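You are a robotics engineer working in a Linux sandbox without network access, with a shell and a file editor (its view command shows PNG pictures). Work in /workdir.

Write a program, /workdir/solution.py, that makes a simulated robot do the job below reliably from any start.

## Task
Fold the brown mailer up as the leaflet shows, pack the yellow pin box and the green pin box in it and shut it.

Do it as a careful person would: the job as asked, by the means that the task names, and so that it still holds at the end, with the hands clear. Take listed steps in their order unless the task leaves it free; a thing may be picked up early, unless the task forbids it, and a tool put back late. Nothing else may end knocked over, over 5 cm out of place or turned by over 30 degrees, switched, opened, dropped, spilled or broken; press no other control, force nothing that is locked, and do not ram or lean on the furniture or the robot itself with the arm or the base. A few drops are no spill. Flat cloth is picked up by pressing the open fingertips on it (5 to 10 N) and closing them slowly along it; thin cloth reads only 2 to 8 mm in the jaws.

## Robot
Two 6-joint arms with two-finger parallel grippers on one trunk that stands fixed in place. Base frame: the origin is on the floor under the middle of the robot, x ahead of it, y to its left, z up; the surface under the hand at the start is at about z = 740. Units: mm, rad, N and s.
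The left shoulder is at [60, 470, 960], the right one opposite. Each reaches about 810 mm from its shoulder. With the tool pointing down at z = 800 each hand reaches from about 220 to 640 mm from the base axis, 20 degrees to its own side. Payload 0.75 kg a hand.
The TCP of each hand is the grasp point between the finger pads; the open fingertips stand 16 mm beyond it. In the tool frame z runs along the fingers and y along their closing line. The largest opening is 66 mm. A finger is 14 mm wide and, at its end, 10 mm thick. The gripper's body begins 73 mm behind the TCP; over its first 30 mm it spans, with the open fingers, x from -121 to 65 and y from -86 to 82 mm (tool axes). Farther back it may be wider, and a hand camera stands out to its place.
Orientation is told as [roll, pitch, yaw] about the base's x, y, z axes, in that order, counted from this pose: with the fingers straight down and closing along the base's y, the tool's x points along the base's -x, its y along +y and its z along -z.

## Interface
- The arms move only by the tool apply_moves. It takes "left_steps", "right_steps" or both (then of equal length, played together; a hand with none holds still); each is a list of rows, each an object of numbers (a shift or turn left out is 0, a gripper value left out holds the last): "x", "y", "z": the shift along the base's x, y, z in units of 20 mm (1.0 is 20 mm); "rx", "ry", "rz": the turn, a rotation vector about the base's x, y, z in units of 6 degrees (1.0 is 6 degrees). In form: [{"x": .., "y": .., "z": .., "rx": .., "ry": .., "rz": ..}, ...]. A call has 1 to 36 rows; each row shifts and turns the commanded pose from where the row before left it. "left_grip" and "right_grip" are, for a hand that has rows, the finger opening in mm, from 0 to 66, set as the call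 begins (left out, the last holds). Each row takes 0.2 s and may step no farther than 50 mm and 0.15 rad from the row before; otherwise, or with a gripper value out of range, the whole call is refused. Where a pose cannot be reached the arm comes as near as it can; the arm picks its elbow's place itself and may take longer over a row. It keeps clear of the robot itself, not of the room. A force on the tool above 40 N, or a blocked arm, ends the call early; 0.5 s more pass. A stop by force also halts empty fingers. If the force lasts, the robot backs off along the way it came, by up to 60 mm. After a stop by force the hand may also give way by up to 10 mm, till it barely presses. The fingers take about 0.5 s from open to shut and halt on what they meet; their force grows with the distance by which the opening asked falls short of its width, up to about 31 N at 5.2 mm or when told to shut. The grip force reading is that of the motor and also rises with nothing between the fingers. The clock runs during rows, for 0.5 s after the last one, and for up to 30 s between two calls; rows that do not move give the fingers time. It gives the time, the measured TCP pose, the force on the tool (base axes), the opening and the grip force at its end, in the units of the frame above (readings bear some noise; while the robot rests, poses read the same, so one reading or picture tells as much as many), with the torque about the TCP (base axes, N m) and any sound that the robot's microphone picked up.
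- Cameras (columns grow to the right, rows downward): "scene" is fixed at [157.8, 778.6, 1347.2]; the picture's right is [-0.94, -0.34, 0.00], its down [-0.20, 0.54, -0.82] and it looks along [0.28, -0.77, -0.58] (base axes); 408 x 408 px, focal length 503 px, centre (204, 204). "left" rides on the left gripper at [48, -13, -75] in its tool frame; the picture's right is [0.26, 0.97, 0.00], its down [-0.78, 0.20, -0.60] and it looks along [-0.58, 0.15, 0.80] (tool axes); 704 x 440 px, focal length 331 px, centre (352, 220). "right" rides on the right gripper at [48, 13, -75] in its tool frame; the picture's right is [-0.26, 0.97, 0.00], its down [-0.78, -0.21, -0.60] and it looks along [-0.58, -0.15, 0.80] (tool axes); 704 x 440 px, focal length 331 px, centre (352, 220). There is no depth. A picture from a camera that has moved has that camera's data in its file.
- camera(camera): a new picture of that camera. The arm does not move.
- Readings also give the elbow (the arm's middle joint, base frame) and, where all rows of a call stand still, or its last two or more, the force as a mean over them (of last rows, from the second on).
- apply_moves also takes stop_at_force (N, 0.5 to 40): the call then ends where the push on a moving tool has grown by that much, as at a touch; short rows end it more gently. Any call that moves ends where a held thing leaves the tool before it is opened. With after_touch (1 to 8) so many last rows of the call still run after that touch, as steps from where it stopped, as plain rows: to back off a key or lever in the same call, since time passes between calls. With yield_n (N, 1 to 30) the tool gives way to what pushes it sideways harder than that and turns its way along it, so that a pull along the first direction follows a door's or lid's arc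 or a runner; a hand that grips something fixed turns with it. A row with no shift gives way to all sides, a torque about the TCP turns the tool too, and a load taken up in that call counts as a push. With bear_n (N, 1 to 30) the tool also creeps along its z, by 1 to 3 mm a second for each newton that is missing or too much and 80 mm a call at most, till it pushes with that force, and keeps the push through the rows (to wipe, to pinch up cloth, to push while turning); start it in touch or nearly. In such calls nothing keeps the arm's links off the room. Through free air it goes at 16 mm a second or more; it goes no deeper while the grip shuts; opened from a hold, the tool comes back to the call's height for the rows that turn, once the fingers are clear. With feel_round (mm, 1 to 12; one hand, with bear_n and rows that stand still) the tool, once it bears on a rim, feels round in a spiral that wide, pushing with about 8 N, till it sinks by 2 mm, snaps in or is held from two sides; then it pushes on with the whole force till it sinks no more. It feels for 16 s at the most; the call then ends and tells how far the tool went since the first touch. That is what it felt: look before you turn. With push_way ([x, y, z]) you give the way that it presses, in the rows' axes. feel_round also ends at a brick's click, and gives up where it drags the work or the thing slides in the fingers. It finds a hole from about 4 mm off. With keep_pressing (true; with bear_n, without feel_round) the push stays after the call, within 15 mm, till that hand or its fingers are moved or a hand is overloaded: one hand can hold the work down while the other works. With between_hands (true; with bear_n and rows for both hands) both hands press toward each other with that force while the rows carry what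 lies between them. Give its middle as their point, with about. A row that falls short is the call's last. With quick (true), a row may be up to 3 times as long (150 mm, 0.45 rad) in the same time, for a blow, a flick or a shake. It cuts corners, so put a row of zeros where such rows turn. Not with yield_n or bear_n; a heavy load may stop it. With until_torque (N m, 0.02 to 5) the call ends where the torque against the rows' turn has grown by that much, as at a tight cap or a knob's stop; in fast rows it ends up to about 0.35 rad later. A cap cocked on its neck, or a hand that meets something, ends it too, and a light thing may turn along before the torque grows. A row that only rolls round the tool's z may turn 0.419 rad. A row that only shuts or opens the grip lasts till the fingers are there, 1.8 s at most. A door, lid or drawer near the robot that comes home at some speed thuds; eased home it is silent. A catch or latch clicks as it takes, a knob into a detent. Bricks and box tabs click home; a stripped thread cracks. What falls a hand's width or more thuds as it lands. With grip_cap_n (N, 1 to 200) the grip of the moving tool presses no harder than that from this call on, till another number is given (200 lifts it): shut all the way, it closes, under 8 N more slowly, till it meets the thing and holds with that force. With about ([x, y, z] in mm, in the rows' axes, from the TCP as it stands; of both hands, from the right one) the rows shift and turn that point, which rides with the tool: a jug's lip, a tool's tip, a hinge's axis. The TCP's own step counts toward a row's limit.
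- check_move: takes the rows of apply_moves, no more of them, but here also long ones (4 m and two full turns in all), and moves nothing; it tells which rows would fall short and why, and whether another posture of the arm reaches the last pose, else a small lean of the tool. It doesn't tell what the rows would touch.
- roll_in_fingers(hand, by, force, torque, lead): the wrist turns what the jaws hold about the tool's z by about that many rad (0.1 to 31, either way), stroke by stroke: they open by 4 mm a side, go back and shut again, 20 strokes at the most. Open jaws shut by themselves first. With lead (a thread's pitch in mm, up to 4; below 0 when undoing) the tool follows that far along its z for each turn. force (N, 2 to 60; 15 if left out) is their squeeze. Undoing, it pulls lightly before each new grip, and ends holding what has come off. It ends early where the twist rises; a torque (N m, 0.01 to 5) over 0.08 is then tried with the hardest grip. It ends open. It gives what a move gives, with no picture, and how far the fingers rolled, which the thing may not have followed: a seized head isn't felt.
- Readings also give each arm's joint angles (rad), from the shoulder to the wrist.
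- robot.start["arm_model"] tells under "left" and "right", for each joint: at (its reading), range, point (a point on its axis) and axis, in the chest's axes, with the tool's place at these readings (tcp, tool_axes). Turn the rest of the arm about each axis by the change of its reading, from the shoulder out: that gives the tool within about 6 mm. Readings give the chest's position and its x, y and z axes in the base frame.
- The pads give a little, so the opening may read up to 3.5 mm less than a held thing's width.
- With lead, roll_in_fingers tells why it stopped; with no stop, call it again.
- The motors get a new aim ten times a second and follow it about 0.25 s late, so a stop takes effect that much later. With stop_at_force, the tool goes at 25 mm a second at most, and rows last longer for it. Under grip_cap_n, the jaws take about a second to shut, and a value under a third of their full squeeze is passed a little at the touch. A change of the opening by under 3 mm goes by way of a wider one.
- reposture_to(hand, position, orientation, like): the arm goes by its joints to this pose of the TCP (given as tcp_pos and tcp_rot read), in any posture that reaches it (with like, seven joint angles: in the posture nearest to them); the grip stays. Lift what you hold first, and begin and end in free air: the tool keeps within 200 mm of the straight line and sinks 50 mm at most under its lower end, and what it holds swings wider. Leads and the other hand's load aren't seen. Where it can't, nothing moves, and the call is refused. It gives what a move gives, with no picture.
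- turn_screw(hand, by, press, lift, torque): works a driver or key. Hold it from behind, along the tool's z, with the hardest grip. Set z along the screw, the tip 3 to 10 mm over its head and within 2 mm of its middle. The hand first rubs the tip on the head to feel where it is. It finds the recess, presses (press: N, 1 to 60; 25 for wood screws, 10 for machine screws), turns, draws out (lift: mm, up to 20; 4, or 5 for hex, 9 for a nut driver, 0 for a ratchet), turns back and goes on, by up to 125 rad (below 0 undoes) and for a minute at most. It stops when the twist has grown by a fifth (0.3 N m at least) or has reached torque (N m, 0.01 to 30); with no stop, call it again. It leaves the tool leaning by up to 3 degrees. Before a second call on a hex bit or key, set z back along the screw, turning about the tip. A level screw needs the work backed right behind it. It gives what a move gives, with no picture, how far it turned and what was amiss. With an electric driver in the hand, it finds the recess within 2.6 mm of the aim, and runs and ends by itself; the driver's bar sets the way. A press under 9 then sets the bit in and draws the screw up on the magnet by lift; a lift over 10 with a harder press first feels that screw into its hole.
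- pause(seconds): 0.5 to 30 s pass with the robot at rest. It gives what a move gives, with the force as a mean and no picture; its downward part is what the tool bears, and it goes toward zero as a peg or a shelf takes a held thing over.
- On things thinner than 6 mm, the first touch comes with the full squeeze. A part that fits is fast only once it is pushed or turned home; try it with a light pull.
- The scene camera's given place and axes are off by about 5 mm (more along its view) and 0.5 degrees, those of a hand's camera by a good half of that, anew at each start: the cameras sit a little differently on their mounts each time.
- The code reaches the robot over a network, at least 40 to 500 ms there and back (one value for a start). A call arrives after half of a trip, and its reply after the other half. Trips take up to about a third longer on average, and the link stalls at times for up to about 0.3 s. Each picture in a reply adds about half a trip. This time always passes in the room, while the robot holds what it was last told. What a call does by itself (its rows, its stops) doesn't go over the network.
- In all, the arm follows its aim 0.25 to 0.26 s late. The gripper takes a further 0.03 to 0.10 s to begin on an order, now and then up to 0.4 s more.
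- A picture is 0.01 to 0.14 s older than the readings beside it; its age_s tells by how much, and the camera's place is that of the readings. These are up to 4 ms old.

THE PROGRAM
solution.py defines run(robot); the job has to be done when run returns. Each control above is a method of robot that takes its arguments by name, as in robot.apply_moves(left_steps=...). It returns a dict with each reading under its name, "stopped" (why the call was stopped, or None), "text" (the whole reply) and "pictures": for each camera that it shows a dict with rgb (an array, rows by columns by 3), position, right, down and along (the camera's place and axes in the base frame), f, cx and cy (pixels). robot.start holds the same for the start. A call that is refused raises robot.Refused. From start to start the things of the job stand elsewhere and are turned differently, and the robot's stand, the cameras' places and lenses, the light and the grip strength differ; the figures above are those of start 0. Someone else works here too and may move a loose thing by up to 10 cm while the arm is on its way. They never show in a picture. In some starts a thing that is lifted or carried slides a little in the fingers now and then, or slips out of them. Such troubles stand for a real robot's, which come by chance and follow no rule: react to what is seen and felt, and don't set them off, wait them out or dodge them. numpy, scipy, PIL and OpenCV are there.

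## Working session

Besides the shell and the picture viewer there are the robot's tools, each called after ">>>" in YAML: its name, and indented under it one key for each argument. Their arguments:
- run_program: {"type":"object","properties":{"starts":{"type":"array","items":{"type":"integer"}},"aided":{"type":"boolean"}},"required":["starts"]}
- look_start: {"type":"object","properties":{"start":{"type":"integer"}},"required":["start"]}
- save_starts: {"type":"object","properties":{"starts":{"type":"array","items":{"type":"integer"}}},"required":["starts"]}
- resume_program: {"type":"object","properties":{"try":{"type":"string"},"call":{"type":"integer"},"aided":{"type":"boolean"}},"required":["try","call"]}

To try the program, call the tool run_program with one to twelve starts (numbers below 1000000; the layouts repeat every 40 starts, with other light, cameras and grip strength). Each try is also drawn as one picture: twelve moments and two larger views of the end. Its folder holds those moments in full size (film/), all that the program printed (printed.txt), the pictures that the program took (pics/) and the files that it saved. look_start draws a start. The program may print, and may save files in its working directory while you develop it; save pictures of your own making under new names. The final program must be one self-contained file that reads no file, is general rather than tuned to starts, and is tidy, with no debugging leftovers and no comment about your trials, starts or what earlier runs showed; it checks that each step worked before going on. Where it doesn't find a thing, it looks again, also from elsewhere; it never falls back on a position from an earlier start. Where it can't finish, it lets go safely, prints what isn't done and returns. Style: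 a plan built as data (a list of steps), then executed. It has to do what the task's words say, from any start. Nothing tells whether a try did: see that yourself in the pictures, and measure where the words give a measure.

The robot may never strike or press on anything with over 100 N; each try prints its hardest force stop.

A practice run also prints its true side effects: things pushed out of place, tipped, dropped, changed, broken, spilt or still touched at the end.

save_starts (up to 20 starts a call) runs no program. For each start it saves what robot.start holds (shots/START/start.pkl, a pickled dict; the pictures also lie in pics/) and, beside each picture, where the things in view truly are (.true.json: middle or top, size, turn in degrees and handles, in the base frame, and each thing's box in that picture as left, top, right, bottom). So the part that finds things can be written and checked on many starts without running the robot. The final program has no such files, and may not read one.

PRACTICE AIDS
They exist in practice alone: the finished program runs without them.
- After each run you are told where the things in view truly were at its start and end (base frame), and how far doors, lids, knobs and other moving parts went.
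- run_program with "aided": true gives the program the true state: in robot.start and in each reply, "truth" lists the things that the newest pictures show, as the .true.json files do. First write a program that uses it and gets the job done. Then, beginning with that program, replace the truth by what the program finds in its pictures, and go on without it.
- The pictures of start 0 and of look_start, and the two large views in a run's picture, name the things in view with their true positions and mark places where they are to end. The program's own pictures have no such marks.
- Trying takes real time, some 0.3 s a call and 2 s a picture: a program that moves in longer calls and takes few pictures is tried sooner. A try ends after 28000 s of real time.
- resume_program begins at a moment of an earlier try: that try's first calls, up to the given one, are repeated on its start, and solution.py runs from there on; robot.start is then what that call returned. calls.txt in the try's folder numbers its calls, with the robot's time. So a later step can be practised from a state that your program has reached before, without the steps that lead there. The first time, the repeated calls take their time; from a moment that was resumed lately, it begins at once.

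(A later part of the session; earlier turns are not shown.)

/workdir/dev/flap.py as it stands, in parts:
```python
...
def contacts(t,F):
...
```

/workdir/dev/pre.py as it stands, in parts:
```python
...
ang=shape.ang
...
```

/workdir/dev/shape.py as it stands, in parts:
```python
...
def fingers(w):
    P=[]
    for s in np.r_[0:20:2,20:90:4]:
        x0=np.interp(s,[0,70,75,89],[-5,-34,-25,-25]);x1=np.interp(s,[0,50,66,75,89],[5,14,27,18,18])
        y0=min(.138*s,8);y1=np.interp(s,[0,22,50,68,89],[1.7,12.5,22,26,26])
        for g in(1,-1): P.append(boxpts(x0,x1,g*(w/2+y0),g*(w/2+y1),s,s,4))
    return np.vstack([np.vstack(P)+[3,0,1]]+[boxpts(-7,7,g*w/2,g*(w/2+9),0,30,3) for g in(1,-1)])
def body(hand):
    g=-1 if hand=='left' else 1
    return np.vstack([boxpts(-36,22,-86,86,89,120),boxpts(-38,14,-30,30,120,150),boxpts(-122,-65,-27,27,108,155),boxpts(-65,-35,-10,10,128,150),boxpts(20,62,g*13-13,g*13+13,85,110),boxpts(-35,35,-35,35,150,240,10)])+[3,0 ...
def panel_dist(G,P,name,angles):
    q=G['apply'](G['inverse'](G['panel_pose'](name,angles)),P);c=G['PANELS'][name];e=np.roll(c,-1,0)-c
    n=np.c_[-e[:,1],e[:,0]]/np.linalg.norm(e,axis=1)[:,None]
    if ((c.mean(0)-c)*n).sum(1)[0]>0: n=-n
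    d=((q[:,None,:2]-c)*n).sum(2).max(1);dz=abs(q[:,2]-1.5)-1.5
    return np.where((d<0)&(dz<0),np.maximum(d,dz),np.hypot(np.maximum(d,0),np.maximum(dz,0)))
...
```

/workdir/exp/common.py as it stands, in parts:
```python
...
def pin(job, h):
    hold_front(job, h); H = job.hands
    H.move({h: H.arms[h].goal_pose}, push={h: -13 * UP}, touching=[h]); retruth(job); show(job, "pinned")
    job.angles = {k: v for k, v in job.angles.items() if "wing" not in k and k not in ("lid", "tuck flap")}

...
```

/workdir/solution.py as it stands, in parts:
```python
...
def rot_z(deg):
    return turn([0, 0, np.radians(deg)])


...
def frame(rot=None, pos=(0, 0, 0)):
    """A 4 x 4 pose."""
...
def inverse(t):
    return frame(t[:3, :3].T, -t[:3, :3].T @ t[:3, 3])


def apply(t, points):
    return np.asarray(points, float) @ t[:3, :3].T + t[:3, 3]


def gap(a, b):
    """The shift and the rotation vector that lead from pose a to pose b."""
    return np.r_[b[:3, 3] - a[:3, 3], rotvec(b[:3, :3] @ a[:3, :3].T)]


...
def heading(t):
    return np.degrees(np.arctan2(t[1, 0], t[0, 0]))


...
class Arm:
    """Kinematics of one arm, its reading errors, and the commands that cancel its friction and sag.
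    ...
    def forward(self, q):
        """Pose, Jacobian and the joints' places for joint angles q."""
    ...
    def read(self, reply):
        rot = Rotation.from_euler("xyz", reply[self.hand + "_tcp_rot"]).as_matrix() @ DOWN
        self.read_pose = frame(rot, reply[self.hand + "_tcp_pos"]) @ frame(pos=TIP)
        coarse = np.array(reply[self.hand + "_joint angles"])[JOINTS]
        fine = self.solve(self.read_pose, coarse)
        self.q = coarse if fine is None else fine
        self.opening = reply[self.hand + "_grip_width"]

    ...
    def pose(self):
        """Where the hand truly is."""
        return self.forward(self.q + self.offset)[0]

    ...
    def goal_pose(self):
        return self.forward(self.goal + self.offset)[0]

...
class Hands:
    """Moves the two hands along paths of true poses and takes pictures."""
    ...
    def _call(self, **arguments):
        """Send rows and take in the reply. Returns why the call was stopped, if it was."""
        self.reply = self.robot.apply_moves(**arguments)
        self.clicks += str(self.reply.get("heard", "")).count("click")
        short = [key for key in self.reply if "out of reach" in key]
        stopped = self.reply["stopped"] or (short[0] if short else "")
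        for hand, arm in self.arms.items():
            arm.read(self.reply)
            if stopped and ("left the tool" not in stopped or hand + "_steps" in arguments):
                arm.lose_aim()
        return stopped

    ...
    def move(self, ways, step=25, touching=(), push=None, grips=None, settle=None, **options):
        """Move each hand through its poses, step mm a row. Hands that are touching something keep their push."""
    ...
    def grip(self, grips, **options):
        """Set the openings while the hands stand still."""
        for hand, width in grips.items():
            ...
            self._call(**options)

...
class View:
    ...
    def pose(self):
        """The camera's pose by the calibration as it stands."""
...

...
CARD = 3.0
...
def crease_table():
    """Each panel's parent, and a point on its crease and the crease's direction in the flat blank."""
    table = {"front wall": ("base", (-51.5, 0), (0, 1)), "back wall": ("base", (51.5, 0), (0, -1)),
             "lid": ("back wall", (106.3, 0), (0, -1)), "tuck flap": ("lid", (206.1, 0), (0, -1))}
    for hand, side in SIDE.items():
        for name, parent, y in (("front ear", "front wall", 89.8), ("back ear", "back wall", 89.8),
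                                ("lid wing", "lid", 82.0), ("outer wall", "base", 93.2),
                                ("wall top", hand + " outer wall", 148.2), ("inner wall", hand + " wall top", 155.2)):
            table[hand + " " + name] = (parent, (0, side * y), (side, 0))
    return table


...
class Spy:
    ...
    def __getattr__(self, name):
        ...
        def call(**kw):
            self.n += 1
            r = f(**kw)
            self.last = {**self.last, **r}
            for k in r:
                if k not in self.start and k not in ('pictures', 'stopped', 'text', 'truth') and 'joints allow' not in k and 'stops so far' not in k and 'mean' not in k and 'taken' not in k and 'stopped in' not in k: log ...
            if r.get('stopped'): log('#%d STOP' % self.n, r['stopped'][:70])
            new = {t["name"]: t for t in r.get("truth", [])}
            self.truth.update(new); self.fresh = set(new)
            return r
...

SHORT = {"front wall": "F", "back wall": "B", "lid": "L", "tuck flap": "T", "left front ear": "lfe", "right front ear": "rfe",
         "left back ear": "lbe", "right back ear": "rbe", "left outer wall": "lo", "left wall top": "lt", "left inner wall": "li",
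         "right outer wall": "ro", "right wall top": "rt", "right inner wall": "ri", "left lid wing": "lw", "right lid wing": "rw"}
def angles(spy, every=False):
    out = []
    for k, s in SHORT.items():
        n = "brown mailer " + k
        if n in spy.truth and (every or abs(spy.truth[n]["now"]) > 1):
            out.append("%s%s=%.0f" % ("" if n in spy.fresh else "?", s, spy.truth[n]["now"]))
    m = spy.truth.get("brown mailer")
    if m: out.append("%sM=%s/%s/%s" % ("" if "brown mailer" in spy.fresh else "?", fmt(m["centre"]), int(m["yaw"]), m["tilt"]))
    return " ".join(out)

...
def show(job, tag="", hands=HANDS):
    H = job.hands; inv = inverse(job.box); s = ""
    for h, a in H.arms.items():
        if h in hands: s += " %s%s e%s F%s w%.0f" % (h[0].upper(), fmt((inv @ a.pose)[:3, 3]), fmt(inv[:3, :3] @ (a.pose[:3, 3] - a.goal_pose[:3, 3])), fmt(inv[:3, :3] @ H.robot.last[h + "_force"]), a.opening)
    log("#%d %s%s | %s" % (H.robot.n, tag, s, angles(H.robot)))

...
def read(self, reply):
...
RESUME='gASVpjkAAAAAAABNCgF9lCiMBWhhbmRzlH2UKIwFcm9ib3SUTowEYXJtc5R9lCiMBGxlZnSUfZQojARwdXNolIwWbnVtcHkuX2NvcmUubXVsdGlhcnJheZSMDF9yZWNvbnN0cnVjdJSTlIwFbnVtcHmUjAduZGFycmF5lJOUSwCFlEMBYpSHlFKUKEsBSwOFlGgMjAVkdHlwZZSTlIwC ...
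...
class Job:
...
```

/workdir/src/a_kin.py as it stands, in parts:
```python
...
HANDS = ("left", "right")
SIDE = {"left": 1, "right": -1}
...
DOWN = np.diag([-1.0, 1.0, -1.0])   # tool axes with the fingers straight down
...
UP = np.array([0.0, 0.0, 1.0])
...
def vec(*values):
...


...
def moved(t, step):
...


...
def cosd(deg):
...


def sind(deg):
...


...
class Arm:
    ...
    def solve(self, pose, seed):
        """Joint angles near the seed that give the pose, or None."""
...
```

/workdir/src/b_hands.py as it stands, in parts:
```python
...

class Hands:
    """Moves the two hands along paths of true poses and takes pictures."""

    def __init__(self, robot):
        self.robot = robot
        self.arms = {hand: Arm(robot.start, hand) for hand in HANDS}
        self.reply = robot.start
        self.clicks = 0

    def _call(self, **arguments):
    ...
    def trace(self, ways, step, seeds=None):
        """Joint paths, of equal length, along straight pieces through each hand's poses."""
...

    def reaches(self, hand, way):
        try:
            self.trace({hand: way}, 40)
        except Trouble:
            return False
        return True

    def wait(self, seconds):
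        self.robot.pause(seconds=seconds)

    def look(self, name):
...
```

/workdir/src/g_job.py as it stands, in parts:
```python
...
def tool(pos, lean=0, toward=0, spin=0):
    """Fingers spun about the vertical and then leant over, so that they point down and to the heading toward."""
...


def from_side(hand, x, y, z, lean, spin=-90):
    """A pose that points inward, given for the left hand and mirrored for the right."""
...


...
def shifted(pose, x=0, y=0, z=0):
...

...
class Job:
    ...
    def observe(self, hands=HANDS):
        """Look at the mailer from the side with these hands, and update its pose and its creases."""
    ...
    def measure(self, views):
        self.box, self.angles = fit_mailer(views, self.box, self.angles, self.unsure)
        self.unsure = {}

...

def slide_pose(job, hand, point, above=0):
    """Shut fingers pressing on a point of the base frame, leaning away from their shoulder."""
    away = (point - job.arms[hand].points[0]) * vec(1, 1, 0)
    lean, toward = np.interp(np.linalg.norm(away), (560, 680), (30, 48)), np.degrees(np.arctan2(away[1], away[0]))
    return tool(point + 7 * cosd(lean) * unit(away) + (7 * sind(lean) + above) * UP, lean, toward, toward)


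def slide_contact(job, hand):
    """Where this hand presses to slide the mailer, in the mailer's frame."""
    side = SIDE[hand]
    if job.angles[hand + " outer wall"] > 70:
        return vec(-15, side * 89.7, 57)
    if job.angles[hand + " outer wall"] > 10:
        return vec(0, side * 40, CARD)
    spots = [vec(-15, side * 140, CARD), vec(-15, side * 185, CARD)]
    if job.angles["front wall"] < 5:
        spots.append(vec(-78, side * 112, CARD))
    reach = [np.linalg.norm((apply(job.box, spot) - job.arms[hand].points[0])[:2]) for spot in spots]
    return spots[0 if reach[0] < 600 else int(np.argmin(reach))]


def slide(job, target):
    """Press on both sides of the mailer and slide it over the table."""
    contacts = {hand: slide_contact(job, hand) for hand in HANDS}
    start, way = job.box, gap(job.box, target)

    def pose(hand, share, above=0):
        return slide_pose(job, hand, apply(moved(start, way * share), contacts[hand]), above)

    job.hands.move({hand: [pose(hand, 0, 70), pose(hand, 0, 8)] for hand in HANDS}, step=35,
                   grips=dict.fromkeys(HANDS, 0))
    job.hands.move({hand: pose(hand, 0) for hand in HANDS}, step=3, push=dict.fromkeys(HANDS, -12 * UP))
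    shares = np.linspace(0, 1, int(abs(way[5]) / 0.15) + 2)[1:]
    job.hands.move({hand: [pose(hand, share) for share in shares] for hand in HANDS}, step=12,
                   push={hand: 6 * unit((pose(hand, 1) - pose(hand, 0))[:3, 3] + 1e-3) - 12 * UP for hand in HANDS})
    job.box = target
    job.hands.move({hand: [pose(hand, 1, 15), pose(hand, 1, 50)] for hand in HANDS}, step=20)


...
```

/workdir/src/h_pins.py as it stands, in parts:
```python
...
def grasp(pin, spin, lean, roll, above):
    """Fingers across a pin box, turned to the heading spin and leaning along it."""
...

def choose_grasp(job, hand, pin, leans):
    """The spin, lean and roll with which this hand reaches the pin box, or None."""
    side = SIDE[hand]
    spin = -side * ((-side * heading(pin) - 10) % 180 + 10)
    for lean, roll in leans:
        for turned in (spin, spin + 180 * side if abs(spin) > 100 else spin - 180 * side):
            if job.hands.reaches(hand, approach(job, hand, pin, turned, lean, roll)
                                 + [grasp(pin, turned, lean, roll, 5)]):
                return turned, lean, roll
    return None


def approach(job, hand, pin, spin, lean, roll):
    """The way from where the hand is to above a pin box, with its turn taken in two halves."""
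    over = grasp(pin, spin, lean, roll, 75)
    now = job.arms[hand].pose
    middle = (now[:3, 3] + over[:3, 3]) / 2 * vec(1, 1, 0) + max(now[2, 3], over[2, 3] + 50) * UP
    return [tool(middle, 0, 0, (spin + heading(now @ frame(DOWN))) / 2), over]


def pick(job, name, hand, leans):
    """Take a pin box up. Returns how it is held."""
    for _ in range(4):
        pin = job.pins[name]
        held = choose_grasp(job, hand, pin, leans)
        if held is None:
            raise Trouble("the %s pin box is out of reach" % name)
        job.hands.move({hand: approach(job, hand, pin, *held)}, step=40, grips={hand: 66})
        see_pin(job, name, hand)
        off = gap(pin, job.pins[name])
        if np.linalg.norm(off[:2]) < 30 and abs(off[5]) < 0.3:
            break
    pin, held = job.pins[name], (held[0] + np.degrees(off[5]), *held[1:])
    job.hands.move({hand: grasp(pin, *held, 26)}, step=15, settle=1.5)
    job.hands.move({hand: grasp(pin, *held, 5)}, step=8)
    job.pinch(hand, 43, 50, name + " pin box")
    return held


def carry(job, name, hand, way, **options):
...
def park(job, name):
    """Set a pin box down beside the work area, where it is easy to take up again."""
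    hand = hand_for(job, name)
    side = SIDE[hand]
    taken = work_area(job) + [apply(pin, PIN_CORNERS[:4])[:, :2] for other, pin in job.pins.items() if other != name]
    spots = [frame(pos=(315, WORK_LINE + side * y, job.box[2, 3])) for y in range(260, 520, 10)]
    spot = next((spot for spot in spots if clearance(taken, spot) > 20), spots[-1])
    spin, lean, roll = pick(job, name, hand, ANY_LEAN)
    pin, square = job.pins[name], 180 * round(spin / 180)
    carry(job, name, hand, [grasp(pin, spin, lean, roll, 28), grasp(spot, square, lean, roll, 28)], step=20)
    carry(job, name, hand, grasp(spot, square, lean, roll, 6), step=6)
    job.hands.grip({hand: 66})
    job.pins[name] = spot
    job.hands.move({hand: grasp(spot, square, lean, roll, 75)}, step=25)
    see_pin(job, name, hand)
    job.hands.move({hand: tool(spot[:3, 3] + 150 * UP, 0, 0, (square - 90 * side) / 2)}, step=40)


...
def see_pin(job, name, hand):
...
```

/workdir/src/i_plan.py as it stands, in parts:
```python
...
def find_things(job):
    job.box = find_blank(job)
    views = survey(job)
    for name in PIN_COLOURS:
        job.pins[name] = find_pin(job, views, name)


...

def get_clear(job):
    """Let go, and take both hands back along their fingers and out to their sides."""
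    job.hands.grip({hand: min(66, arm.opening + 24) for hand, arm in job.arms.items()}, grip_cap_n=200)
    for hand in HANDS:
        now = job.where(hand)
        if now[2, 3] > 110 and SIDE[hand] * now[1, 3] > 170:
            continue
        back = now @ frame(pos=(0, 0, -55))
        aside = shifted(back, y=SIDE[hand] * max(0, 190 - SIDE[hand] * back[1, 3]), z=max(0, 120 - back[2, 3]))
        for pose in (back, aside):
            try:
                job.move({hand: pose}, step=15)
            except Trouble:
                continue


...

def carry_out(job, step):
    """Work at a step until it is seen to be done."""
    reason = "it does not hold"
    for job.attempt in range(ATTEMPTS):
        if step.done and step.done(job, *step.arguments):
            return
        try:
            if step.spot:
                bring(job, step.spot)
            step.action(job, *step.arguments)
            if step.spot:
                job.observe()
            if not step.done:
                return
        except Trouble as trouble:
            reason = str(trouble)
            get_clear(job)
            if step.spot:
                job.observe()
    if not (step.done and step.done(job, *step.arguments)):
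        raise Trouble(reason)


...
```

```bash
cd /workdir && mkdir -p old && mv exp old/ && cp dev/harness.py dev/build.py dev/dry.py dev/pre.py old/ && cat > dev/harness.py <<'E'


# ================================================================== development harness
import pickle, base64, sys, time, traceback, zlib
np.set_printoptions(precision=1, suppress=True, linewidth=200)
LOG = open("log.txt", "w"); BRIEF = open("brief.txt", "w")
def log(*a): print(*a, file=LOG, flush=True)
def brief(*a): print(*a, file=BRIEF, flush=True); log("==", *a)
def fmt(v, d=0): return "(" + ",".join("%.*f" % (d, x + 0.) for x in v).replace("-0,", "0,") + ")"
JOB = None

class Spy:
    def __init__(self, robot, n=0):
        self.r, self.n, self.start, self.Refused = robot, n, robot.start, robot.Refused
        self.truth = {t["name"]: t for t in robot.start.get("truth", [])}
        self.fresh = set(self.truth); self.last = robot.start
    def __getattr__(self, name):
        f = getattr(self.r, name)
        def call(**kw):
            self.n += 1
            r = f(**kw)
            self.last = {**self.last, **r}
            if r.get("heard"): (log if r["heard"] == "click" or "click" in str(r["heard"]) else brief)("#%d HEARD" % self.n, r["heard"])
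            if r.get("stopped"): (log if "left the tool" in r["stopped"] else brief)("#%d STOP" % self.n, r["stopped"][:70])
            new = {t["name"]: t for t in r.get("truth", [])}
            self.truth.update(new); self.fresh = set(new)
            return r
        return call

SHORT = {"front wall": "F", "back wall": "B", "lid": "L", "tuck flap": "T", "left front ear": "lfe", "right front ear": "rfe",
         "left back ear": "lbe", "right back ear": "rbe", "left outer wall": "lo", "left wall top": "lt", "left inner wall": "li",
         "right outer wall": "ro", "right wall top": "rt", "right inner wall": "ri", "left lid wing": "lw", "right lid wing": "rw"}
def true_angles(spy): return {k: spy.truth["brown mailer " + k]["now"] for k in SHORT if "brown mailer " + k in spy.truth}
def angle_text(a, spy=None):
    return " ".join("%s%s=%.0f" % ("?" if spy and "brown mailer " + k not in spy.fresh else "", SHORT[k], a[k]) for k in SHORT if abs(a.get(k, 0)) > 1.5)
def truth_text(spy):
    m = spy.truth.get("brown mailer")
    return angle_text(true_angles(spy), spy) + (" M=%s/%d/%s" % (fmt(m["centre"]), m["yaw"] + 90, m["tilt"]) if m else "")
def true_box(spy):
    T = spy.truth; m = T["brown mailer"]; yaws = [m["yaw"] + 90]
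    for n, off in (("front wall", -90), ("back wall", 90), ("left outer wall", 0), ("right outer wall", 180)):
        if "brown mailer " + n in spy.fresh:
            a = T["brown mailer " + n]["axis"]; yaws.append(np.degrees(np.arctan2(a[1], a[0])) + off)
    return frame(rot_z(np.mean((np.array(yaws) + 90) % 180 - 90)), [m["centre"][0], m["centre"][1], 740])
def true_pin(spy, name):
    t = spy.truth[name + " pin box"]
    return frame(rot_z(t["yaw"]), (t["centre"][0], t["centre"][1], t["foot_top_z"][0]))

def caller():
    f = [x for x in traceback.extract_stack() if x.filename.endswith("solution.py") and x.name not in ("move", "play", "_send", "_call", "call", "grip", "caller", "pinch", "carry", "logged_call")]
    return "%s:%d" % (f[-1].name, f[-1].lineno)
_call = Hands._call
def logged_call(self, **k):
    r = _call(self, **k)
    if JOB and JOB.box is not None:
        inv = inverse(JOB.box); s = ""
        for h, a in self.arms.items():
            if h + "_steps" in k: s += " %s%s e%s F%s w%.0f" % (h[0].upper(), fmt((inv @ a.pose)[:3, 3]), fmt(inv[:3, :3] @ (a.pose[:3, 3] - a.goal_pose[:3, 3])), fmt(inv[:3, :3] @ self.robot.last[h + "_force"]), a.opening)
        log("#%d %s%s | %s" % (self.robot.n, caller(), s, truth_text(self.robot)))
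    return r
Hands._call = logged_call

def arm_state(job): return {h: dict(a.__dict__) for h, a in job.arms.items()}
def view_state(v):
    d = {k: x for k, x in v.__dict__.items() if k in ("focal", "centre", "given", "q", "opening", "on_tool")}
    d.update(sum=zlib.crc32(np.ascontiguousarray(v.rgb).tobytes()), hand=v.arm and v.arm.hand, grippers=[(a.hand, q, w) for a, q, w in v.grippers])
    return d
RECORDS = []
def record(kind, views, **more):
    spy = JOB.hands.robot
    RECORDS.append(pickle.dumps(dict(kind=kind, n=spy.n, views=[view_state(v) for v in views], arms=arm_state(JOB), truth=dict(spy.truth), fresh=set(spy.fresh), shift=JOB.shift, box=JOB.box, angles=dict(JOB.angles), **more)))
    pickle.dump(RECORDS, open("records.pkl", "wb"))

def checkpoint(k, job):
    spy = job.hands.robot
    state = {a: b for a, b in job.__dict__.items() if a not in ("hands", "arms")}
    pickle.dump((spy.n, k, state, arm_state(job), spy.truth), open("ck_%02d.pkl" % k, "wb"))

def restore(robot):
    n, k, state, arms, truth = pickle.loads(base64.b64decode(RESUME))
    job = Job.__new__(Job); job.hands = Hands.__new__(Hands); job.hands.arms = job.arms = {}
    job.__dict__.update(state)
    for h, d in arms.items():
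        a = job.arms[h] = Arm.__new__(Arm); a.__dict__.update(d); a.read(robot.start); a.servo_cov[:6, :6] += np.diag(a.aim_doubt) * 20
    job.hands.clicks = 0; job.hands.robot = Spy(robot, n); job.hands.reply = robot.start
    truth.update(job.hands.robot.truth); job.hands.robot.truth = truth
    return k, job

real = {n: globals().get(n) for n in ("fit_mailer", "fit_pin", "find_blank", "find_pin", "survey", "get_clear")}
def fit_mailer(views, box, angles, unsure):
    spy = JOB.hands.robot; record("mailer", views, unsure=dict(unsure))
    if "truth" in MODE: return JOB.shift @ true_box(spy), {**angles, **true_angles(spy)}
    t = time.process_time(); b, a = real["fit_mailer"](views, box, angles, unsure)
    if spy.truth:
        e = gap(JOB.shift @ true_box(spy), b); ta = true_angles(spy)
        bad = " ".join("%s%s:%.0f/%.0f" % ("" if "brown mailer " + k in spy.fresh else "?", SHORT[k], a[k], ta[k]) for k in ta if abs(a[k] - ta[k]) > 4)
        (brief if abs(e[:2]).max() > 5 or abs(e[5]) > .04 else log)("#%d fit err %s %.1f %s [%.1fs]" % (spy.n, fmt(e[:3], 1), np.degrees(e[5]), bad, time.process_time() - t))
    else: log("#%d fit %s %.1f %s" % (spy.n, fmt(b[:3, 3]), heading(b), angle_text(a)))
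    return b, a
if "truth" in MODE:
    def fit_pin(views, name, pin, *rest):
        record("pin", views, name=name, pin=pin); return JOB.shift @ true_pin(JOB.hands.robot, name)
    def find_blank(job): return true_box(job.hands.robot)
    def find_pin(job, views, name):
        record("find", views, name=name); return JOB.shift @ true_pin(JOB.hands.robot, name)
def survey(job):
    views = real["survey"](job); spy = job.hands.robot
    if spy.truth:
        B = true_box(spy); job.shift = frame(pos=(job.box - B)[:3, 3]); brief("survey shift", fmt(gap(B, job.box)[:3], 1), "%.1f" % (heading(job.box) - heading(B)), *[fmt(np.degrees(a.offset), 1) for a in job.arms.values()])
    record("survey", views)
    return views
def get_clear(job):
    e = sys.exc_info()[1]
    if e: brief("#%d TROUBLE" % job.hands.robot.n, str(e)[:90], [("%s:%d" % (x.name, x.lineno)) for x in traceback.extract_tb(e.__traceback__) if x.name not in ("move", "play", "_send", "carry_out", "trace")], truth_text(job.hands.robot))
    real["get_clear"](job)

def run(robot):
    global JOB
    if RESUME: first, JOB = restore(robot)
    else: first, JOB = 0, Job(Spy(robot)); JOB.shift = np.eye(4)
    spy = JOB.hands.robot
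    for k in range(first, min(len(PLAN), STOP)):
        checkpoint(k, JOB); n = spy.n
        try: carry_out(JOB, PLAN[k])
        except Trouble as e:
            brief("FAILED", k, PLAN[k].title, e); print("FAILED", k, PLAN[k].title, e); break
        if spy.n > n: brief("%d %s #%d t%.0f x%d" % (k, PLAN[k].title[-18:], spy.n, spy.last["time"], JOB.attempt), truth_text(spy) or angle_text(JOB.angles))
    else:
        if STOP < len(PLAN): checkpoint(STOP, JOB)
        print("DONE")
E
cat > dev/build.py <<'E'
# build.py [MODE [STOP [runs/NNN/ck_x.pkl]]]   MODE: truth | see ; no args: the plain program
import sys,glob,base64,pickle
src=''.join(open(f).read() for f in sorted(glob.glob('src/*.py')))
if len(sys.argv)>1:
    ck=sys.argv[3] if len(sys.argv)>3 else None
    src+='\nMODE=%r;STOP=%d\n'%(sys.argv[1],int(sys.argv[2]) if len(sys.argv)>2 else 99)
    src+=open('dev/harness.py').read()
    src+='\nRESUME=%r\n'%(base64.b64encode(open(ck,'rb').read()).decode() if ck else None)
    if ck: print('resume at call',pickle.load(open(ck,'rb'))[0])
compile(src,'solution.py','exec')
open('solution.py','w').write(src)
E
cat > dev/dry.py <<'E'
# dry run of the plan on an ideal robot: dry.py [-c] STARTS
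import sys,pickle,os,numpy as np,traceback,glob,json
from scipy.spatial.transform import Rotation as Rot
from scipy.spatial import cKDTree
sys.path.insert(0,'/workdir/dev');import shape
SRC=''.join(open(f).read() for f in sorted(glob.glob('/workdir/src/*.py')));open('/tmp/plain.py','w').write(SRC)
COLL='-c' in sys.argv
def dry(S):
    G={};exec(compile(SRC,'/tmp/plain.py','exec'),G);frame,apply,inverse=G['frame'],G['apply'],G['inverse']
    st=pickle.load(open(f'/workdir/shots/{S}/start.pkl','rb'))
    T={t['name']:t for c in('scene','left','right') for t in json.load(open(f'/workdir/shots/{S}/pics/000_{c}.true.json'))['things']}
    cur={};orig=G['Arm'].rows_for;NOW={};W={};LOW=[];J=[];notes=[]
    def rows_for(self,path): cur[self.hand]=(self,path);return orig(self,path)
    G['Arm'].rows_for=rows_for;G['Arm'].learn=lambda s,b:None
    m=T['brown mailer']
    G['find_blank']=lambda job:frame(G['rot_z']((m['yaw']+180)%180-90),[*m['centre'][:2],740])
    G['find_pin']=lambda job,v,n:frame(G['rot_z'](T[n+' pin box']['yaw']),[*T[n+' pin box']['centre'][:2],740])
    G['fit_pin']=lambda v,n,p,*r:p;G['fit_mailer']=lambda v,b,a,u:(b,a);G['Hands'].look=lambda s,n:None
    def survey(job):
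        for stop in G['SURVEY']: job.hands.move({h:G['survey_pose'](job,h,*stop) for h in G['HANDS']},step=45)
    G['survey']=survey
    def pinch(job,h,a,b,what): job.hands.grip({h:(a+b)/2})
    G['Job'].pinch=pinch
    def where(): 
        f=[x for x in traceback.extract_stack() if x.filename=='/tmp/plain.py' and x.name not in('move','play','_send','_call','grip','carry','pinch')];return '%s:%d'%(f[-1].name,f[-1].lineno)
    def get_clear(job):
        e=sys.exc_info()[1];raise SystemExit('%s %s'%(e,[(x.name,x.lineno) for x in traceback.extract_tb(e.__traceback__) if x.name not in('move','trace','carry_out')]))
    G['get_clear']=get_clear
    def cloud(a,q,w):
        P,Jc,pts=a.forward(q+a.offset);B=apply(P,shape.body(a.hand));F=apply(P,shape.fingers(w))
        ring=np.array([[np.cos(t),np.sin(t)] for t in np.arange(0,6.28,.5)]);ax=G["unit"](pts[3]-pts[4]);u=np.cross(ax,[0,0,1]);u/=np.linalg.norm(u);v=np.cross(ax,u)
        return F,np.vstack([B]+[pts[4]+ax*s+32*ring@np.array([u,v]) for s in range(0,280,12)])
    def check(k,last):
        worst={};job=J[0];key=where()
        for i in range(max(len(cur[h][1]) for h in('left','right') if h+'_steps' in k)):
            for h in('left','right'):
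                if h+'_steps' not in k: continue
                q=cur[h][1][i];NOW[h]=cloud(cur[h][0],q,k.get(h+'_grip',last[h+'_grip_width']));P=np.vstack(NOW[h])
                mg=np.minimum(q-G['Arm'].LOWER,G['Arm'].UPPER-q)
                for name,d in(('shelf',np.maximum(P[:,0]-188,np.maximum(P[:,2]-838,792-P[:,2])).min()),('table',NOW[h][1][:,2].min()-745),('j%d'%mg.argmin(),(mg.min()-.12)*100)):
                    worst[h[0]+' '+name]=min(worst.get(h[0]+' '+name,99),d)
                if not key.startswith(('pick','park','pack')): LOW.append((key,P[P[:,2]<740+22]))
                if COLL and job.box is not None:
                    P=apply(inverse(job.box),P)
                    for kk,nn in shape.LONG.items():
                        pp=G['panel_pose'](nn,job.angles)
                        if nn not in job.unsure and not any(G['CREASES'].get(G['CREASES'][nn][0],[0])[0]==u or G['CREASES'][nn][0]==u for u in job.unsure) and (pp[2,2]<.99 or pp[2,3]>9):
                            worst[h[0]+':'+kk]=min(worst.get(h[0]+':'+kk,99),shape.panel_dist(G,P,nn,job.angles).min()-3)
            if len(NOW)==2: worst['hands']=min(worst.get('hands',99),cKDTree(np.vstack(NOW['left'])[::2]).query(np.vstack(NOW['right'])[::2],distance_upper_bound=40)[0].min()-12)
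        for a,v in worst.items():
            if v<0: W.setdefault(key,{})[a]=min(round(v),W.get(key,{}).get(a,0))
    class R:
        class Refused(Exception):pass
        start=st;last={k:v for k,v in st.items() if k!='pictures'};n=0
        def apply_moves(s,**k):
            r=dict(s.last);r['heard']='click' if k.get('grip_cap_n')==5 else '';s.n+=1
            if any(k.get(h+'_steps')==[{'x':0.0}] for h in('left','right')):
                r.update({h+'_grip_width':k[h+'_grip'] for h in('left','right') if h+'_grip' in k});r['time']+=1;s.last=r;return r
            if COLL or step[0]<4 or step[0] in(12,13): check(k,r)
            for h in('left','right'):
                if h+'_steps' in k:
                    a,p=cur[h];P=a.forward(p[-1])[0]@frame(pos=-G['TIP']);n=len(p);assert 0<n<=36
                    r[h+'_tcp_pos']=list(P[:3,3]);r[h+'_tcp_rot']=list(Rot.from_matrix(P[:3,:3]@G['DOWN']).as_euler('xyz'))
                    r[h+'_joint angles']=list(np.insert(p[-1],2,0));r[h+'_grip_width']=k.get(h+'_grip',r[h+'_grip_width'])
            r['time']+=.2*n+.7;s.last=r;return r
        def pause(s,seconds): s.last['time']+=seconds;return s.last
    r=R();job=G['Job'](r);J.append(job);step=[0]
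    try:
        for k,s in enumerate(G['PLAN']):
            if not COLL and (3<k<12 or k>13):
                if k==4:
                    job.box=G['work_spot'](job,G['MIDDLE']);job.angles.update(shape.ang(F=90,B=88,lo=90,lt=80,li=99,ro=90,rt=80,ri=99));step[0]=k;job.observe()
                continue
            step[0]=k;n=r.n;G['carry_out'](job,s)
            if r.n>n and k in(1,2): notes.append('park%s%s'%(s.arguments[0][0],job.pins[s.arguments[0]][:2,3].round()))
        print(S,'ok t%d n%d'%(r.last['time'],r.n),*notes,'' if COLL else W or '')
    except (SystemExit,G['Trouble']) as e: print(S,'FAIL step',step[0],e,*notes)
    if COLL:
        for k,v in W.items(): print('WARN',k,v)
        Z={}
        for key,P in LOW:
            P=P[abs(P[:,1]+20)>150]
            if len(P): Z.setdefault(key,[]).append(P)
        if '-z' in sys.argv:
            for key,P in Z.items(): P=np.vstack(P);print('LOW',key,'x',P[:,0].min().round(),P[:,0].max().round(),'|y|',abs(P[:,1]+20).max().round(),'z',(P[:,2].min()-740).round())
for S in [a for a in sys.argv[1:] if a[0]!='-']: dry(int(S))
E
time python dev/dry.py -c -z 38
```

```text
38 FAIL step 3 the left hand cannot reach a place that it needs [('lay_blank_straight', 1315), ('bring', 745), ('observe', 673)] parky[315. 270.] parkg[ 315. -280.]
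WARN park:1235 {'l shelf': -17, 'r shelf': -17}
LOW slide:727 x 320.0 348.0 |y| 186.0 z 10.0
LOW slide:729 x 312.0 348.0 |y| 194.0 z 2.0
LOW slide:731 x 292.0 341.0 |y| 186.0 z 2.0
real	0m3.712s
user	0m3.698s
sys	0m0.116s
```

```bash
cd /workdir && python - <<'E'
p='/workdir/src/b_hands.py';s=open(p).read()
s=s.replace('''    def reaches(self, hand, way):
        try:
            self.trace({hand: way}, 40)
        except Trouble:
            return False
        return True
''','''    def reaches(self, hand, way):
        """Whether the hand can follow these poses, with its body clear of the robot's own frame."""
        try:
            path = self.trace({hand: way}, 40)[hand]
        except Trouble:
            return False
        arm = self.arms[hand]
        body = np.vstack([apply(arm.forward(q + arm.offset)[0], GRIPPER_BODY) for q in path])
        return not ((body[:, 0] < 195) & (body[:, 2] < 848)).any()
''')
s=s.replace('''class Hands:
''','''# Corners of the gripper's rail and of the things mounted beside it, in the fingertip frame.
GRIPPER_BODY = np.array([(x, y * side, -back) for side in (1, -1) for x, y, backs in (
    (-33, 86, (88, 120)), (25, 86, (88, 120)), (-119, 27, (107, 155)), (65, 26, (84, 110))) for back in backs])


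class Hands:
''')
open(p,'w').write(s)
p='/workdir/src/h_pins.py';s=open(p).read()
a=s.index("def choose_grasp");b=s.index("def approach")
s=s[:a]+'''def choose_grasp(job, hand, pin, leans):
    """The spin, lean and roll with which this hand reaches the pin box, or None."""
    side = SIDE[hand]
    spins = [-side * ((-side * heading(pin) - 10) % 180 + 10 + extra) for extra in (0, -180, 180)]
    for lean, roll in leans:
        for spin in spins:
            way = approach(job, hand, pin, spin, lean, roll) + [grasp(pin, spin, lean, roll, 5)]
            if -100 < -side * spin < 215 and job.hands.reaches(hand, way):
                return spin, lean, roll
    return None


'''+s[b:]
s=s.replace('''    return [tool(middle, 0, 0, (spin + heading(now @ frame(DOWN))) / 2), over]''','''    spun = (SIDE[hand] * heading(now @ frame(DOWN)) + 240) % 360 - 240
    return [tool(middle, 0, 0, (spin + SIDE[hand] * spun) / 2), over]''')
s=s.replace('''    pin, square = job.pins[name], 180 * round(spin / 180)
    carry(job, name, hand, [grasp(pin, spin, lean, roll, 28), grasp(spot, square, lean, roll, 28)], step=20)
    carry(job, name, hand, grasp(spot, square, lean, roll, 6), step=6)
    job.hands.grip({hand: 66})
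    job.pins[name] = spot
    job.hands.move({hand: grasp(spot, square, lean, roll, 75)}, step=25)
    see_pin(job, name, hand)
    job.hands.move({hand: tool(spot[:3, 3] + 150 * UP, 0, 0, (square - 90 * side) / 2)}, step=40)
''','''    pin = job.pins[name]
    middle = frame(pos=(pin[:3, 3] + spot[:3, 3]) / 2)
    carry(job, name, hand, [grasp(pin, spin, lean, roll, 28), grasp(middle, spin / 2, lean, roll, 28),
                            grasp(spot, 0, lean, roll, 28)], step=20)
    carry(job, name, hand, grasp(spot, 0, lean, roll, 6), step=6)
    job.hands.grip({hand: 66})
    job.pins[name] = spot
    job.hands.move({hand: grasp(spot, 0, lean, roll, 75)}, step=25)
    see_pin(job, name, hand)
''')
open(p,'w').write(s)
E
python dev/dry.py -c -z 38
```

```text
38 FAIL step 3 the left hand cannot reach a place that it needs [('lay_blank_straight', 1325), ('bring', 753), ('observe', 681)] parky[315. 270.] parkg[ 315. -280.]
LOW slide:735 x 320.0 348.0 |y| 186.0 z 10.0
LOW slide:737 x 312.0 348.0 |y| 194.0 z 2.0
LOW slide:739 x 292.0 341.0 |y| 186.0 z 2.0
```

```bash
cd /workdir && cat > dev/pre.py <<'E'
import sys,pickle,glob
sys.path.insert(0,'dev');import shape
exec(''.join(open(f).read() for f in sorted(glob.glob('src/*.py'))))
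np.set_printoptions(precision=2,suppress=True,linewidth=200)
st=pickle.load(open('shots/38/start.pkl','rb'));A={h:Arm(st,h) for h in HANDS}
ang=shape.ang
def clear(*a,**k): return shape.clear(globals(),*a,**k)
def chain(h,box,poses,seed=None):
    """follow poses (mailer frame) from home; list of joint vectors or None"""
    a=A[h];q=a.home.copy() if seed is None else seed;last=a.forward(q)[0];out=[]
    for T in poses:
        g=gap(last,box@T);n=int(max(np.linalg.norm(g[:3])/30,np.linalg.norm(g[3:])/.12))+1;r=q
        for s in np.arange(1,n+1)/n:
            r2=a.solve(moved(last,g*s),r)
            if r2 is None or abs(r2-r).max()>.7: r=None;break
            r=r2
        out.append(r)
        if r is not None: q,last=r,box@T
    return out
def margin(h,q):
    if q is None: return 'X'
    m=np.minimum(q-Arm.LOWER,Arm.UPPER-q);j=m.argmin();return 'j%d:%.2f'%(j,m[j])
def BOX(x,y,hd=0): return frame(rot_z(hd),(x,y,740))
def mind(h,T,w,angles,names):
    P=np.vstack([apply(T,shape.fingers(w)),apply(T,shape.body(h))]);G=globals()
    return {k:shape.panel_dist(G,P,shape.LONG[k],angles).min() for k in names}
def tablegap(h,T): return apply(T,shape.body(h))[:,2].min()
E
python - <<'E'
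exec(open('dev/pre.py').read())
print(A['left'].points)
for x in(300,390):
  for z in(140,120,100):
    for lean in(38,30,25):
        q=chain('left',BOX(0,-20),[from_side('left',x,215,z,lean)])[0];print(x,z,lean,q,margin('left',q))
E
```

```text
[[  60.49  469.98  911.8 ]
 [  60.49  469.98  959.8 ]
 [ 145.65  362.74 1233.3 ]
 [ 268.58  208.19 1201.4 ]
 [ 329.95  130.87 1185.5 ]
 [ 328.95  132.07 1080.7 ]]
300 140 38 [ 0.54  0.02  2.33  0.99  0.68 -1.8 ] j2:0.72
300 140 30 [ 0.61  0.01  2.26  0.71  0.68 -1.48] j2:0.79
300 140 25 [ 0.66  0.02  2.21  0.54  0.71 -1.29] j2:0.84
300 120 38 [ 0.54  0.07  2.35  1.08  0.64 -1.9 ] j2:0.70
300 120 30 [ 0.61  0.06  2.28  0.77  0.63 -1.56] j2:0.77
300 120 25 [ 0.66  0.07  2.24  0.59  0.65 -1.36] j2:0.81
300 100 38 [ 0.54  0.13  2.36  1.17  0.61 -2.02] j2:0.69
300 100 30 [ 0.61  0.12  2.3   0.85  0.58 -1.65] j2:0.75
300 100 25 [ 0.66  0.12  2.26  0.65  0.59 -1.43] j2:0.79
390 140 38 [ 0.41  0.23  2.02  0.89  0.81 -1.77] j1:0.95
390 140 30 [ 0.47  0.22  1.96  0.66  0.82 -1.53] j1:0.96
390 140 25 [ 0.51  0.23  1.92  0.52  0.84 -1.38] j1:0.95
390 120 38 [ 0.41  0.27  2.04  0.94  0.78 -1.84] j1:0.91
390 120 30 [ 0.47  0.26  1.98  0.69  0.77 -1.58] j1:0.92
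390 120 25 [ 0.51  0.27  1.94  0.55  0.79 -1.42] j1:0.91
390 100 38 [ 0.41  0.32  2.05  0.99  0.74 -1.91] j1:0.86
390 100 30 [ 0.47  0.31  2.    0.74  0.72 -1.64] j1:0.87
390 100 25 [ 0.51  0.31  1.96  0.58  0.74 -1.47] j1:0.87
```

```bash
cd /workdir && python - <<'E'
exec(open('dev/pre.py').read())
class J: arms=A
for h in HANDS:
  g=SIDE[h]
  for x in(305,393):
    P=[slide_pose(J,h,vec(x,-20+g*140,743),a) for a in(50,0,50)]+[BOX(x+15,-20)@from_side(h,70,215,140,38)]
    for q in chain(h,np.eye(4),P): print(h,x,q,margin(h,q))
E
sed -n 675,683p /tmp/plain.py
```

```text
left 305 [ 0.96  0.32  2.2   0.    0.1  -0.  ] j2:0.85
left 305 [ 0.96  0.47  2.2  -0.   -0.05 -0.  ] j1:0.71
left 305 [ 0.96  0.32  2.2   0.    0.1  -0.  ] j2:0.85
left 305 None X
left 393 [ 0.81  0.44  1.97  0.    0.21 -0.  ] j1:0.74
left 393 [ 0.81  0.57  1.97  0.    0.08 -0.  ] j1:0.61
left 393 [ 0.81  0.44  1.97  0.    0.21 -0.  ] j1:0.74
left 393 [ 0.33  0.45  1.66  0.79  0.96 -1.69] j1:0.73
right 305 [ 0.9   0.25  2.32 -0.    0.04 -0.  ] j2:0.73
right 305 [ 0.9   0.42  2.32  0.   -0.12 -0.  ] j2:0.73
right 305 [ 0.9   0.25  2.32 -0.    0.04 -0.  ] j2:0.73
right 305 None X
right 393 [ 0.75  0.38  2.09 -0.    0.15 -0.  ] j1:0.80
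right 393 [ 0.75  0.52  2.09 -0.    0.01  0.  ] j1:0.66
right 393 [ 0.75  0.38  2.09 -0.    0.15 -0.  ] j1:0.80
right 393 None X

    def observe(self, hands=HANDS):
        """Look at the mailer from the side with these hands, and update its pose and its creases."""
        away = [hand for hand in hands if self.arms[hand].opening < 60
                or np.linalg.norm(gap(self.where(hand), self.lookout(hand))[:3]) > 15]
        if away:
            self.move({hand: self.lookout(hand) for hand in away}, step=45, grips=dict.fromkeys(away, 66))
        self.measure([self.hands.look(hand) for hand in hands])
```

```bash
cd /workdir && python - <<'E'
exec(open('dev/pre.py').read())
h='left';a=A[h]
for d in(430,500,550,600,640,680,710):
    s=''
    for lean,off in((10,0),(20,0),(30,0),(40,0),(50,0),(40,-20),(40,-35),(50,-20)):
        T=tool(a.points[0]*[1,1,0]+vec(d*cosd(-52),d*sind(-52),748),lean,-52+off,-52+off)
        q=chain(h,np.eye(4),[T])[0];s+=' | %d/%d '%(lean,off)+('X' if q is None else 'j4=%.2f %s'%(q[4],margin(h,q)))
    print(d,s)
E
```

```text
430  | 10/0 j4=0.52 j1:0.66 | 20/0 j4=0.24 j1:0.71 | 30/0 j4=-0.05 j1:0.72 | 40/0 X | 50/0 X | 40/-20 X | 40/-35 j4=0.51 j5:0.53 | 50/-20 X
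500  | 10/0 j4=0.69 j1:0.50 | 20/0 j4=0.40 j1:0.56 | 30/0 j4=0.11 j1:0.59 | 40/0 X | 50/0 X | 40/-20 j4=0.32 j1:0.57 | 40/-35 j4=0.49 j1:0.53 | 50/-20 X
550  | 10/0 j4=0.83 j1:0.36 | 20/0 j4=0.53 j1:0.44 | 30/0 j4=0.23 j1:0.49 | 40/0 j4=-0.07 j1:0.50 | 50/0 X | 40/-20 j4=0.29 j1:0.48 | 40/-35 j4=0.50 j1:0.43 | 50/-20 X
600  | 10/0 j4=1.01 j1:0.18 | 20/0 j4=0.68 j1:0.30 | 30/0 j4=0.37 j1:0.37 | 40/0 j4=0.07 j1:0.39 | 50/0 X | 40/-20 j4=0.32 j1:0.37 | 40/-35 j4=0.55 j1:0.32 | 50/-20 j4=0.38 j1:0.36
640  | 10/0 j4=1.29 j1:-0.10 | 20/0 j4=0.84 j1:0.15 | 30/0 j4=0.50 j1:0.25 | 40/0 j4=0.19 j1:0.29 | 50/0 X | 40/-20 j4=0.38 j1:0.26 | 40/-35 j4=0.63 j1:0.20 | 50/-20 j4=0.35 j1:0.27
680  | 10/0 X | 20/0 X | 30/0 j4=0.67 j1:0.09 | 40/0 j4=0.33 j1:0.17 | 50/0 j4=0.01 j1:0.19 | 40/-20 j4=0.49 j1:0.13 | 40/-35 j4=0.74 j1:0.04 | 50/-20 j4=0.36 j1:0.15
710  | 10/0 X | 20/0 X | 30/0 j4=0.91 j1:-0.15 | 40/0 j4=0.46 j1:0.05 | 50/0 j4=0.13 j1:0.10 | 40/-20 j4=0.62 j1:-0.01 | 40/-35 j4=0.94 j1:-0.20 | 50/-20 j4=0.41 j1:0.05
```

```bash
cd /workdir && python - <<'E'
p='/workdir/src/g_job.py';s=open(p).read()
a=s.index("def slide_pose");b=s.index("def slide(job")
s=s[:a]+'''def slide_contact(job, hand):
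    """Where this hand presses to slide the mailer, in the mailer's frame, and how far its fingers lean."""
    side = SIDE[hand]
    if job.angles[hand + " outer wall"] > 70:
        return vec(0, side * 88.5, 57), 48
    if job.angles[hand + " outer wall"] > 10:
        return vec(-10, side * 30, CARD), 15
    spots = [vec(-15, side * 145, CARD), vec(-15, side * 185, CARD), vec(-78, side * 112, CARD)]
    reach = [np.linalg.norm((apply(job.box, spot) - job.arms[hand].points[0])[:2]) for spot in spots]
    return spots[0 if reach[0] < 620 or job.angles["front wall"] > 5 else int(np.argmin(reach))], 36


'''+s[b:]
s=s.replace('''        return slide_pose(job, hand, apply(moved(start, way * share), contacts[hand]), above)
''','''        spot, lean = contacts[hand]
        return shifted(from_side(hand, 0, -7 * cosd(lean), 7 * sind(lean) + above, lean),
                       *apply(moved(start, way * share), spot))
''')
open(p,'w').write(s)
E
python dev/dry.py -c -z 38
```

```text
38 ok t578 n265 parky[315. 270.] parkg[ 315. -280.] 
WARN raise_lid:888 {'r j5': -4}
WARN crease_back:903 {'r:rw': -4}
WARN slide:732 {'l:lbe': -4, 'r:rbe': -4, 'l:F': -4, 'l:lfe': -2, 'l:lo': -2, 'l:lt': -4, 'l:li': -2, 'r:F': -4, 'r:rfe': -2, 'r:ro': -2, 'r:rt': -4, 'r:ri': -2}
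WARN hold_back:800 {'r:L': -4, 'r:rw': -4, 'l:L': -3, 'l:lw': -3}
WARN hold_front:781 {'r:F': -3, 'l:F': -3, 'l:lw': -4}
WARN fold_side_wall:1033 {'l:F': -3, 'r:F': -3, 'r:rt': -1, 'r:ri': -2}
WARN fold_side_wall:1035 {'l:F': -3, 'r:F': -3, 'r:rt': -1, 'r:ri': 0}
WARN fold_side_wall:1041 {'r:rfe': -4, 'l:lfe': -4}
WARN fold_side_wall:1043 {'r:rfe': -2, 'l:lfe': -2}
WARN slide:730 {'l:lo': -2, 'l:lt': -4, 'l:li': -2, 'r:ro': -2, 'r:rt': -4, 'r:ri': -2}
WARN pack:1261 {'l:lw': -4, 'r:rw': -4}
WARN bend_tuck:1074 {'r:L': 0, 'r:rw': -4}
WARN hold_front:778 {'l:lw': -4}
WARN let_front_go:788 {'l:lw': -1}
WARN shut_lid:1123 {'l:B': -4}
WARN shut_lid:1127 {'l:B': -3, 'r:F': 0}
LOW slide:728 x 295.0 343.0 |y| 190.0 z 10.0
LOW slide:730 x 290.0 348.0 |y| 199.0 z 2.0
LOW slide:732 x 290.0 408.0 |y| 191.0 z 2.0
LOW pry:825 x 475.0 495.0 |y| 154.0 z 4.0
LOW pry:826 x 474.0 498.0 |y| 156.0 z -1.0
LOW pry:827 x 474.0 498.0 |y| 154.0 z -1.0
LOW press_down:755 x 254.0 425.0 |y| 201.0 z 16.0
LOW press_down:756 x 254.0 425.0 |y| 207.0 z 9.0
LOW raise_lid:880 x 475.0 502.0 |y| 168.0 z 9.0
LOW raise_lid:881 x 474.0 505.0 |y| 174.0 z 6.0
LOW raise_lid:883 x 473.0 505.0 |y| 170.0 z 10.0
LOW raise_lid:884 x 463.0 521.0 |y| 225.0 z 20.0
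LOW crease_back:901 x 418.0 490.0 |y| 280.0 z 9.0
LOW crease_back:903 x 418.0 489.0 |y| 268.0 z 10.0
LOW crease_back:907 x 441.0 476.0 |y| 187.0 z 15.0
LOW lift_off:763 x 254.0 425.0 |y| 197.0 z 17.0
LOW fold_ear:995 x 494.0 520.0 |y| 250.0 z 8.0
LOW fold_ear:997 x 431.0 513.0 |y| 244.0 z 8.0
LOW fold_ear:1000 x 434.0 461.0 |y| 221.0 z 11.0
LOW fold_side_wall:1033 x 360.0 402.0 |y| 336.0 z 4.0
LOW fold_side_wall:1034 x 360.0 402.0 |y| 328.0 z 5.0
```

```bash
cd /workdir && python - <<'E'
p='dev/dry.py';s=open(p).read()
s=s.replace("""worst[h[0]+':'+kk]=min(worst.get(h[0]+':'+kk,99),shape.panel_dist(G,P,nn,job.angles).min()-3)""","""dd=shape.panel_dist(G,P,nn,job.angles);worst[h[0]+':'+kk]=min(worst.get(h[0]+':'+kk,99),dd.min()-3)
                            if '-v' in sys.argv and dd.min()<1 and kk[1:]=='w' and (key,kk) not in notes: notes.append((key,kk));print(key,kk,round(job.angles[nn]),P[dd.argmin()].round(),'tip',(inverse(job.box)@cur[h][0].forward(q)[0])[:3,3].round(),'in tool',apply(inverse(cur[h][0].forward(q)[0])@job.box,P[dd.argmin()]).round())""")
open(p,'w').write(s)
E
python dev/dry.py -c -v 38 | grep -v WARN | cut -c1-150; for l in 778 781 1261 1074 903; do sed -n ${l}p /tmp/plain.py; done
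```

```text
crease_back:903 rw 0 [ 113. -123.   80.] tip [100. -86.  28.] in tool [-27.   8. -59.]
hold_back:800 rw 0 [ 54. -86.  69.] tip [ 52. -72.  70.] in tool [  7.  -2. -12.]
hold_back:800 lw 0 [50. 83. 68.] tip [52. 72. 70.] in tool [ 7. -2. -9.]
pack:1261 lw 0 [ 49. 126. 132.] tip [-33. 258.  30.] in tool [-119.  -27. -141.]
pack:1261 rw 0 [  51. -119.  119.] tip [ -33. -244.   30.] in tool [-119.   21. -127.]
bend_tuck:1074 rw 0 [  50. -121.  128.] tip [ 24. -52. 155.] in tool [-30. -28. -67.]
hold_front:778 lw 102 [ 28.  76. 141.] tip [-52.  53.  50.] in tool [-33.  80. -88.]
hold_front:781 lw 102 [ 35.  79. 139.] tip [-52.  48.  38.] in tool [ -33.   86. -100.]
38 ok t578 n265 parky[315. 270.] parkg[ 315. -280.] ('crease_back:903', 'rw') ('hold_back:800', 'rw') ('hold_back:800', 'lw') ('pack:1261', 'lw') ('pa
    job.move({hand: pose(-51.5, 38)}, step=8, settle=1.5)
        job.move({hand: pose(-51.5, 38)}, push={hand: -force * UP}, touching=[hand])
    carry(job, name, hand, [grasp(pin, spin, lean, roll, 30), pose(-25, 230, 30, (spin + final) / 2),
    job.move({"right": roll}, step=10, touching=HANDS)
    job.move({"right": behind(start, 8)}, step=12)
```

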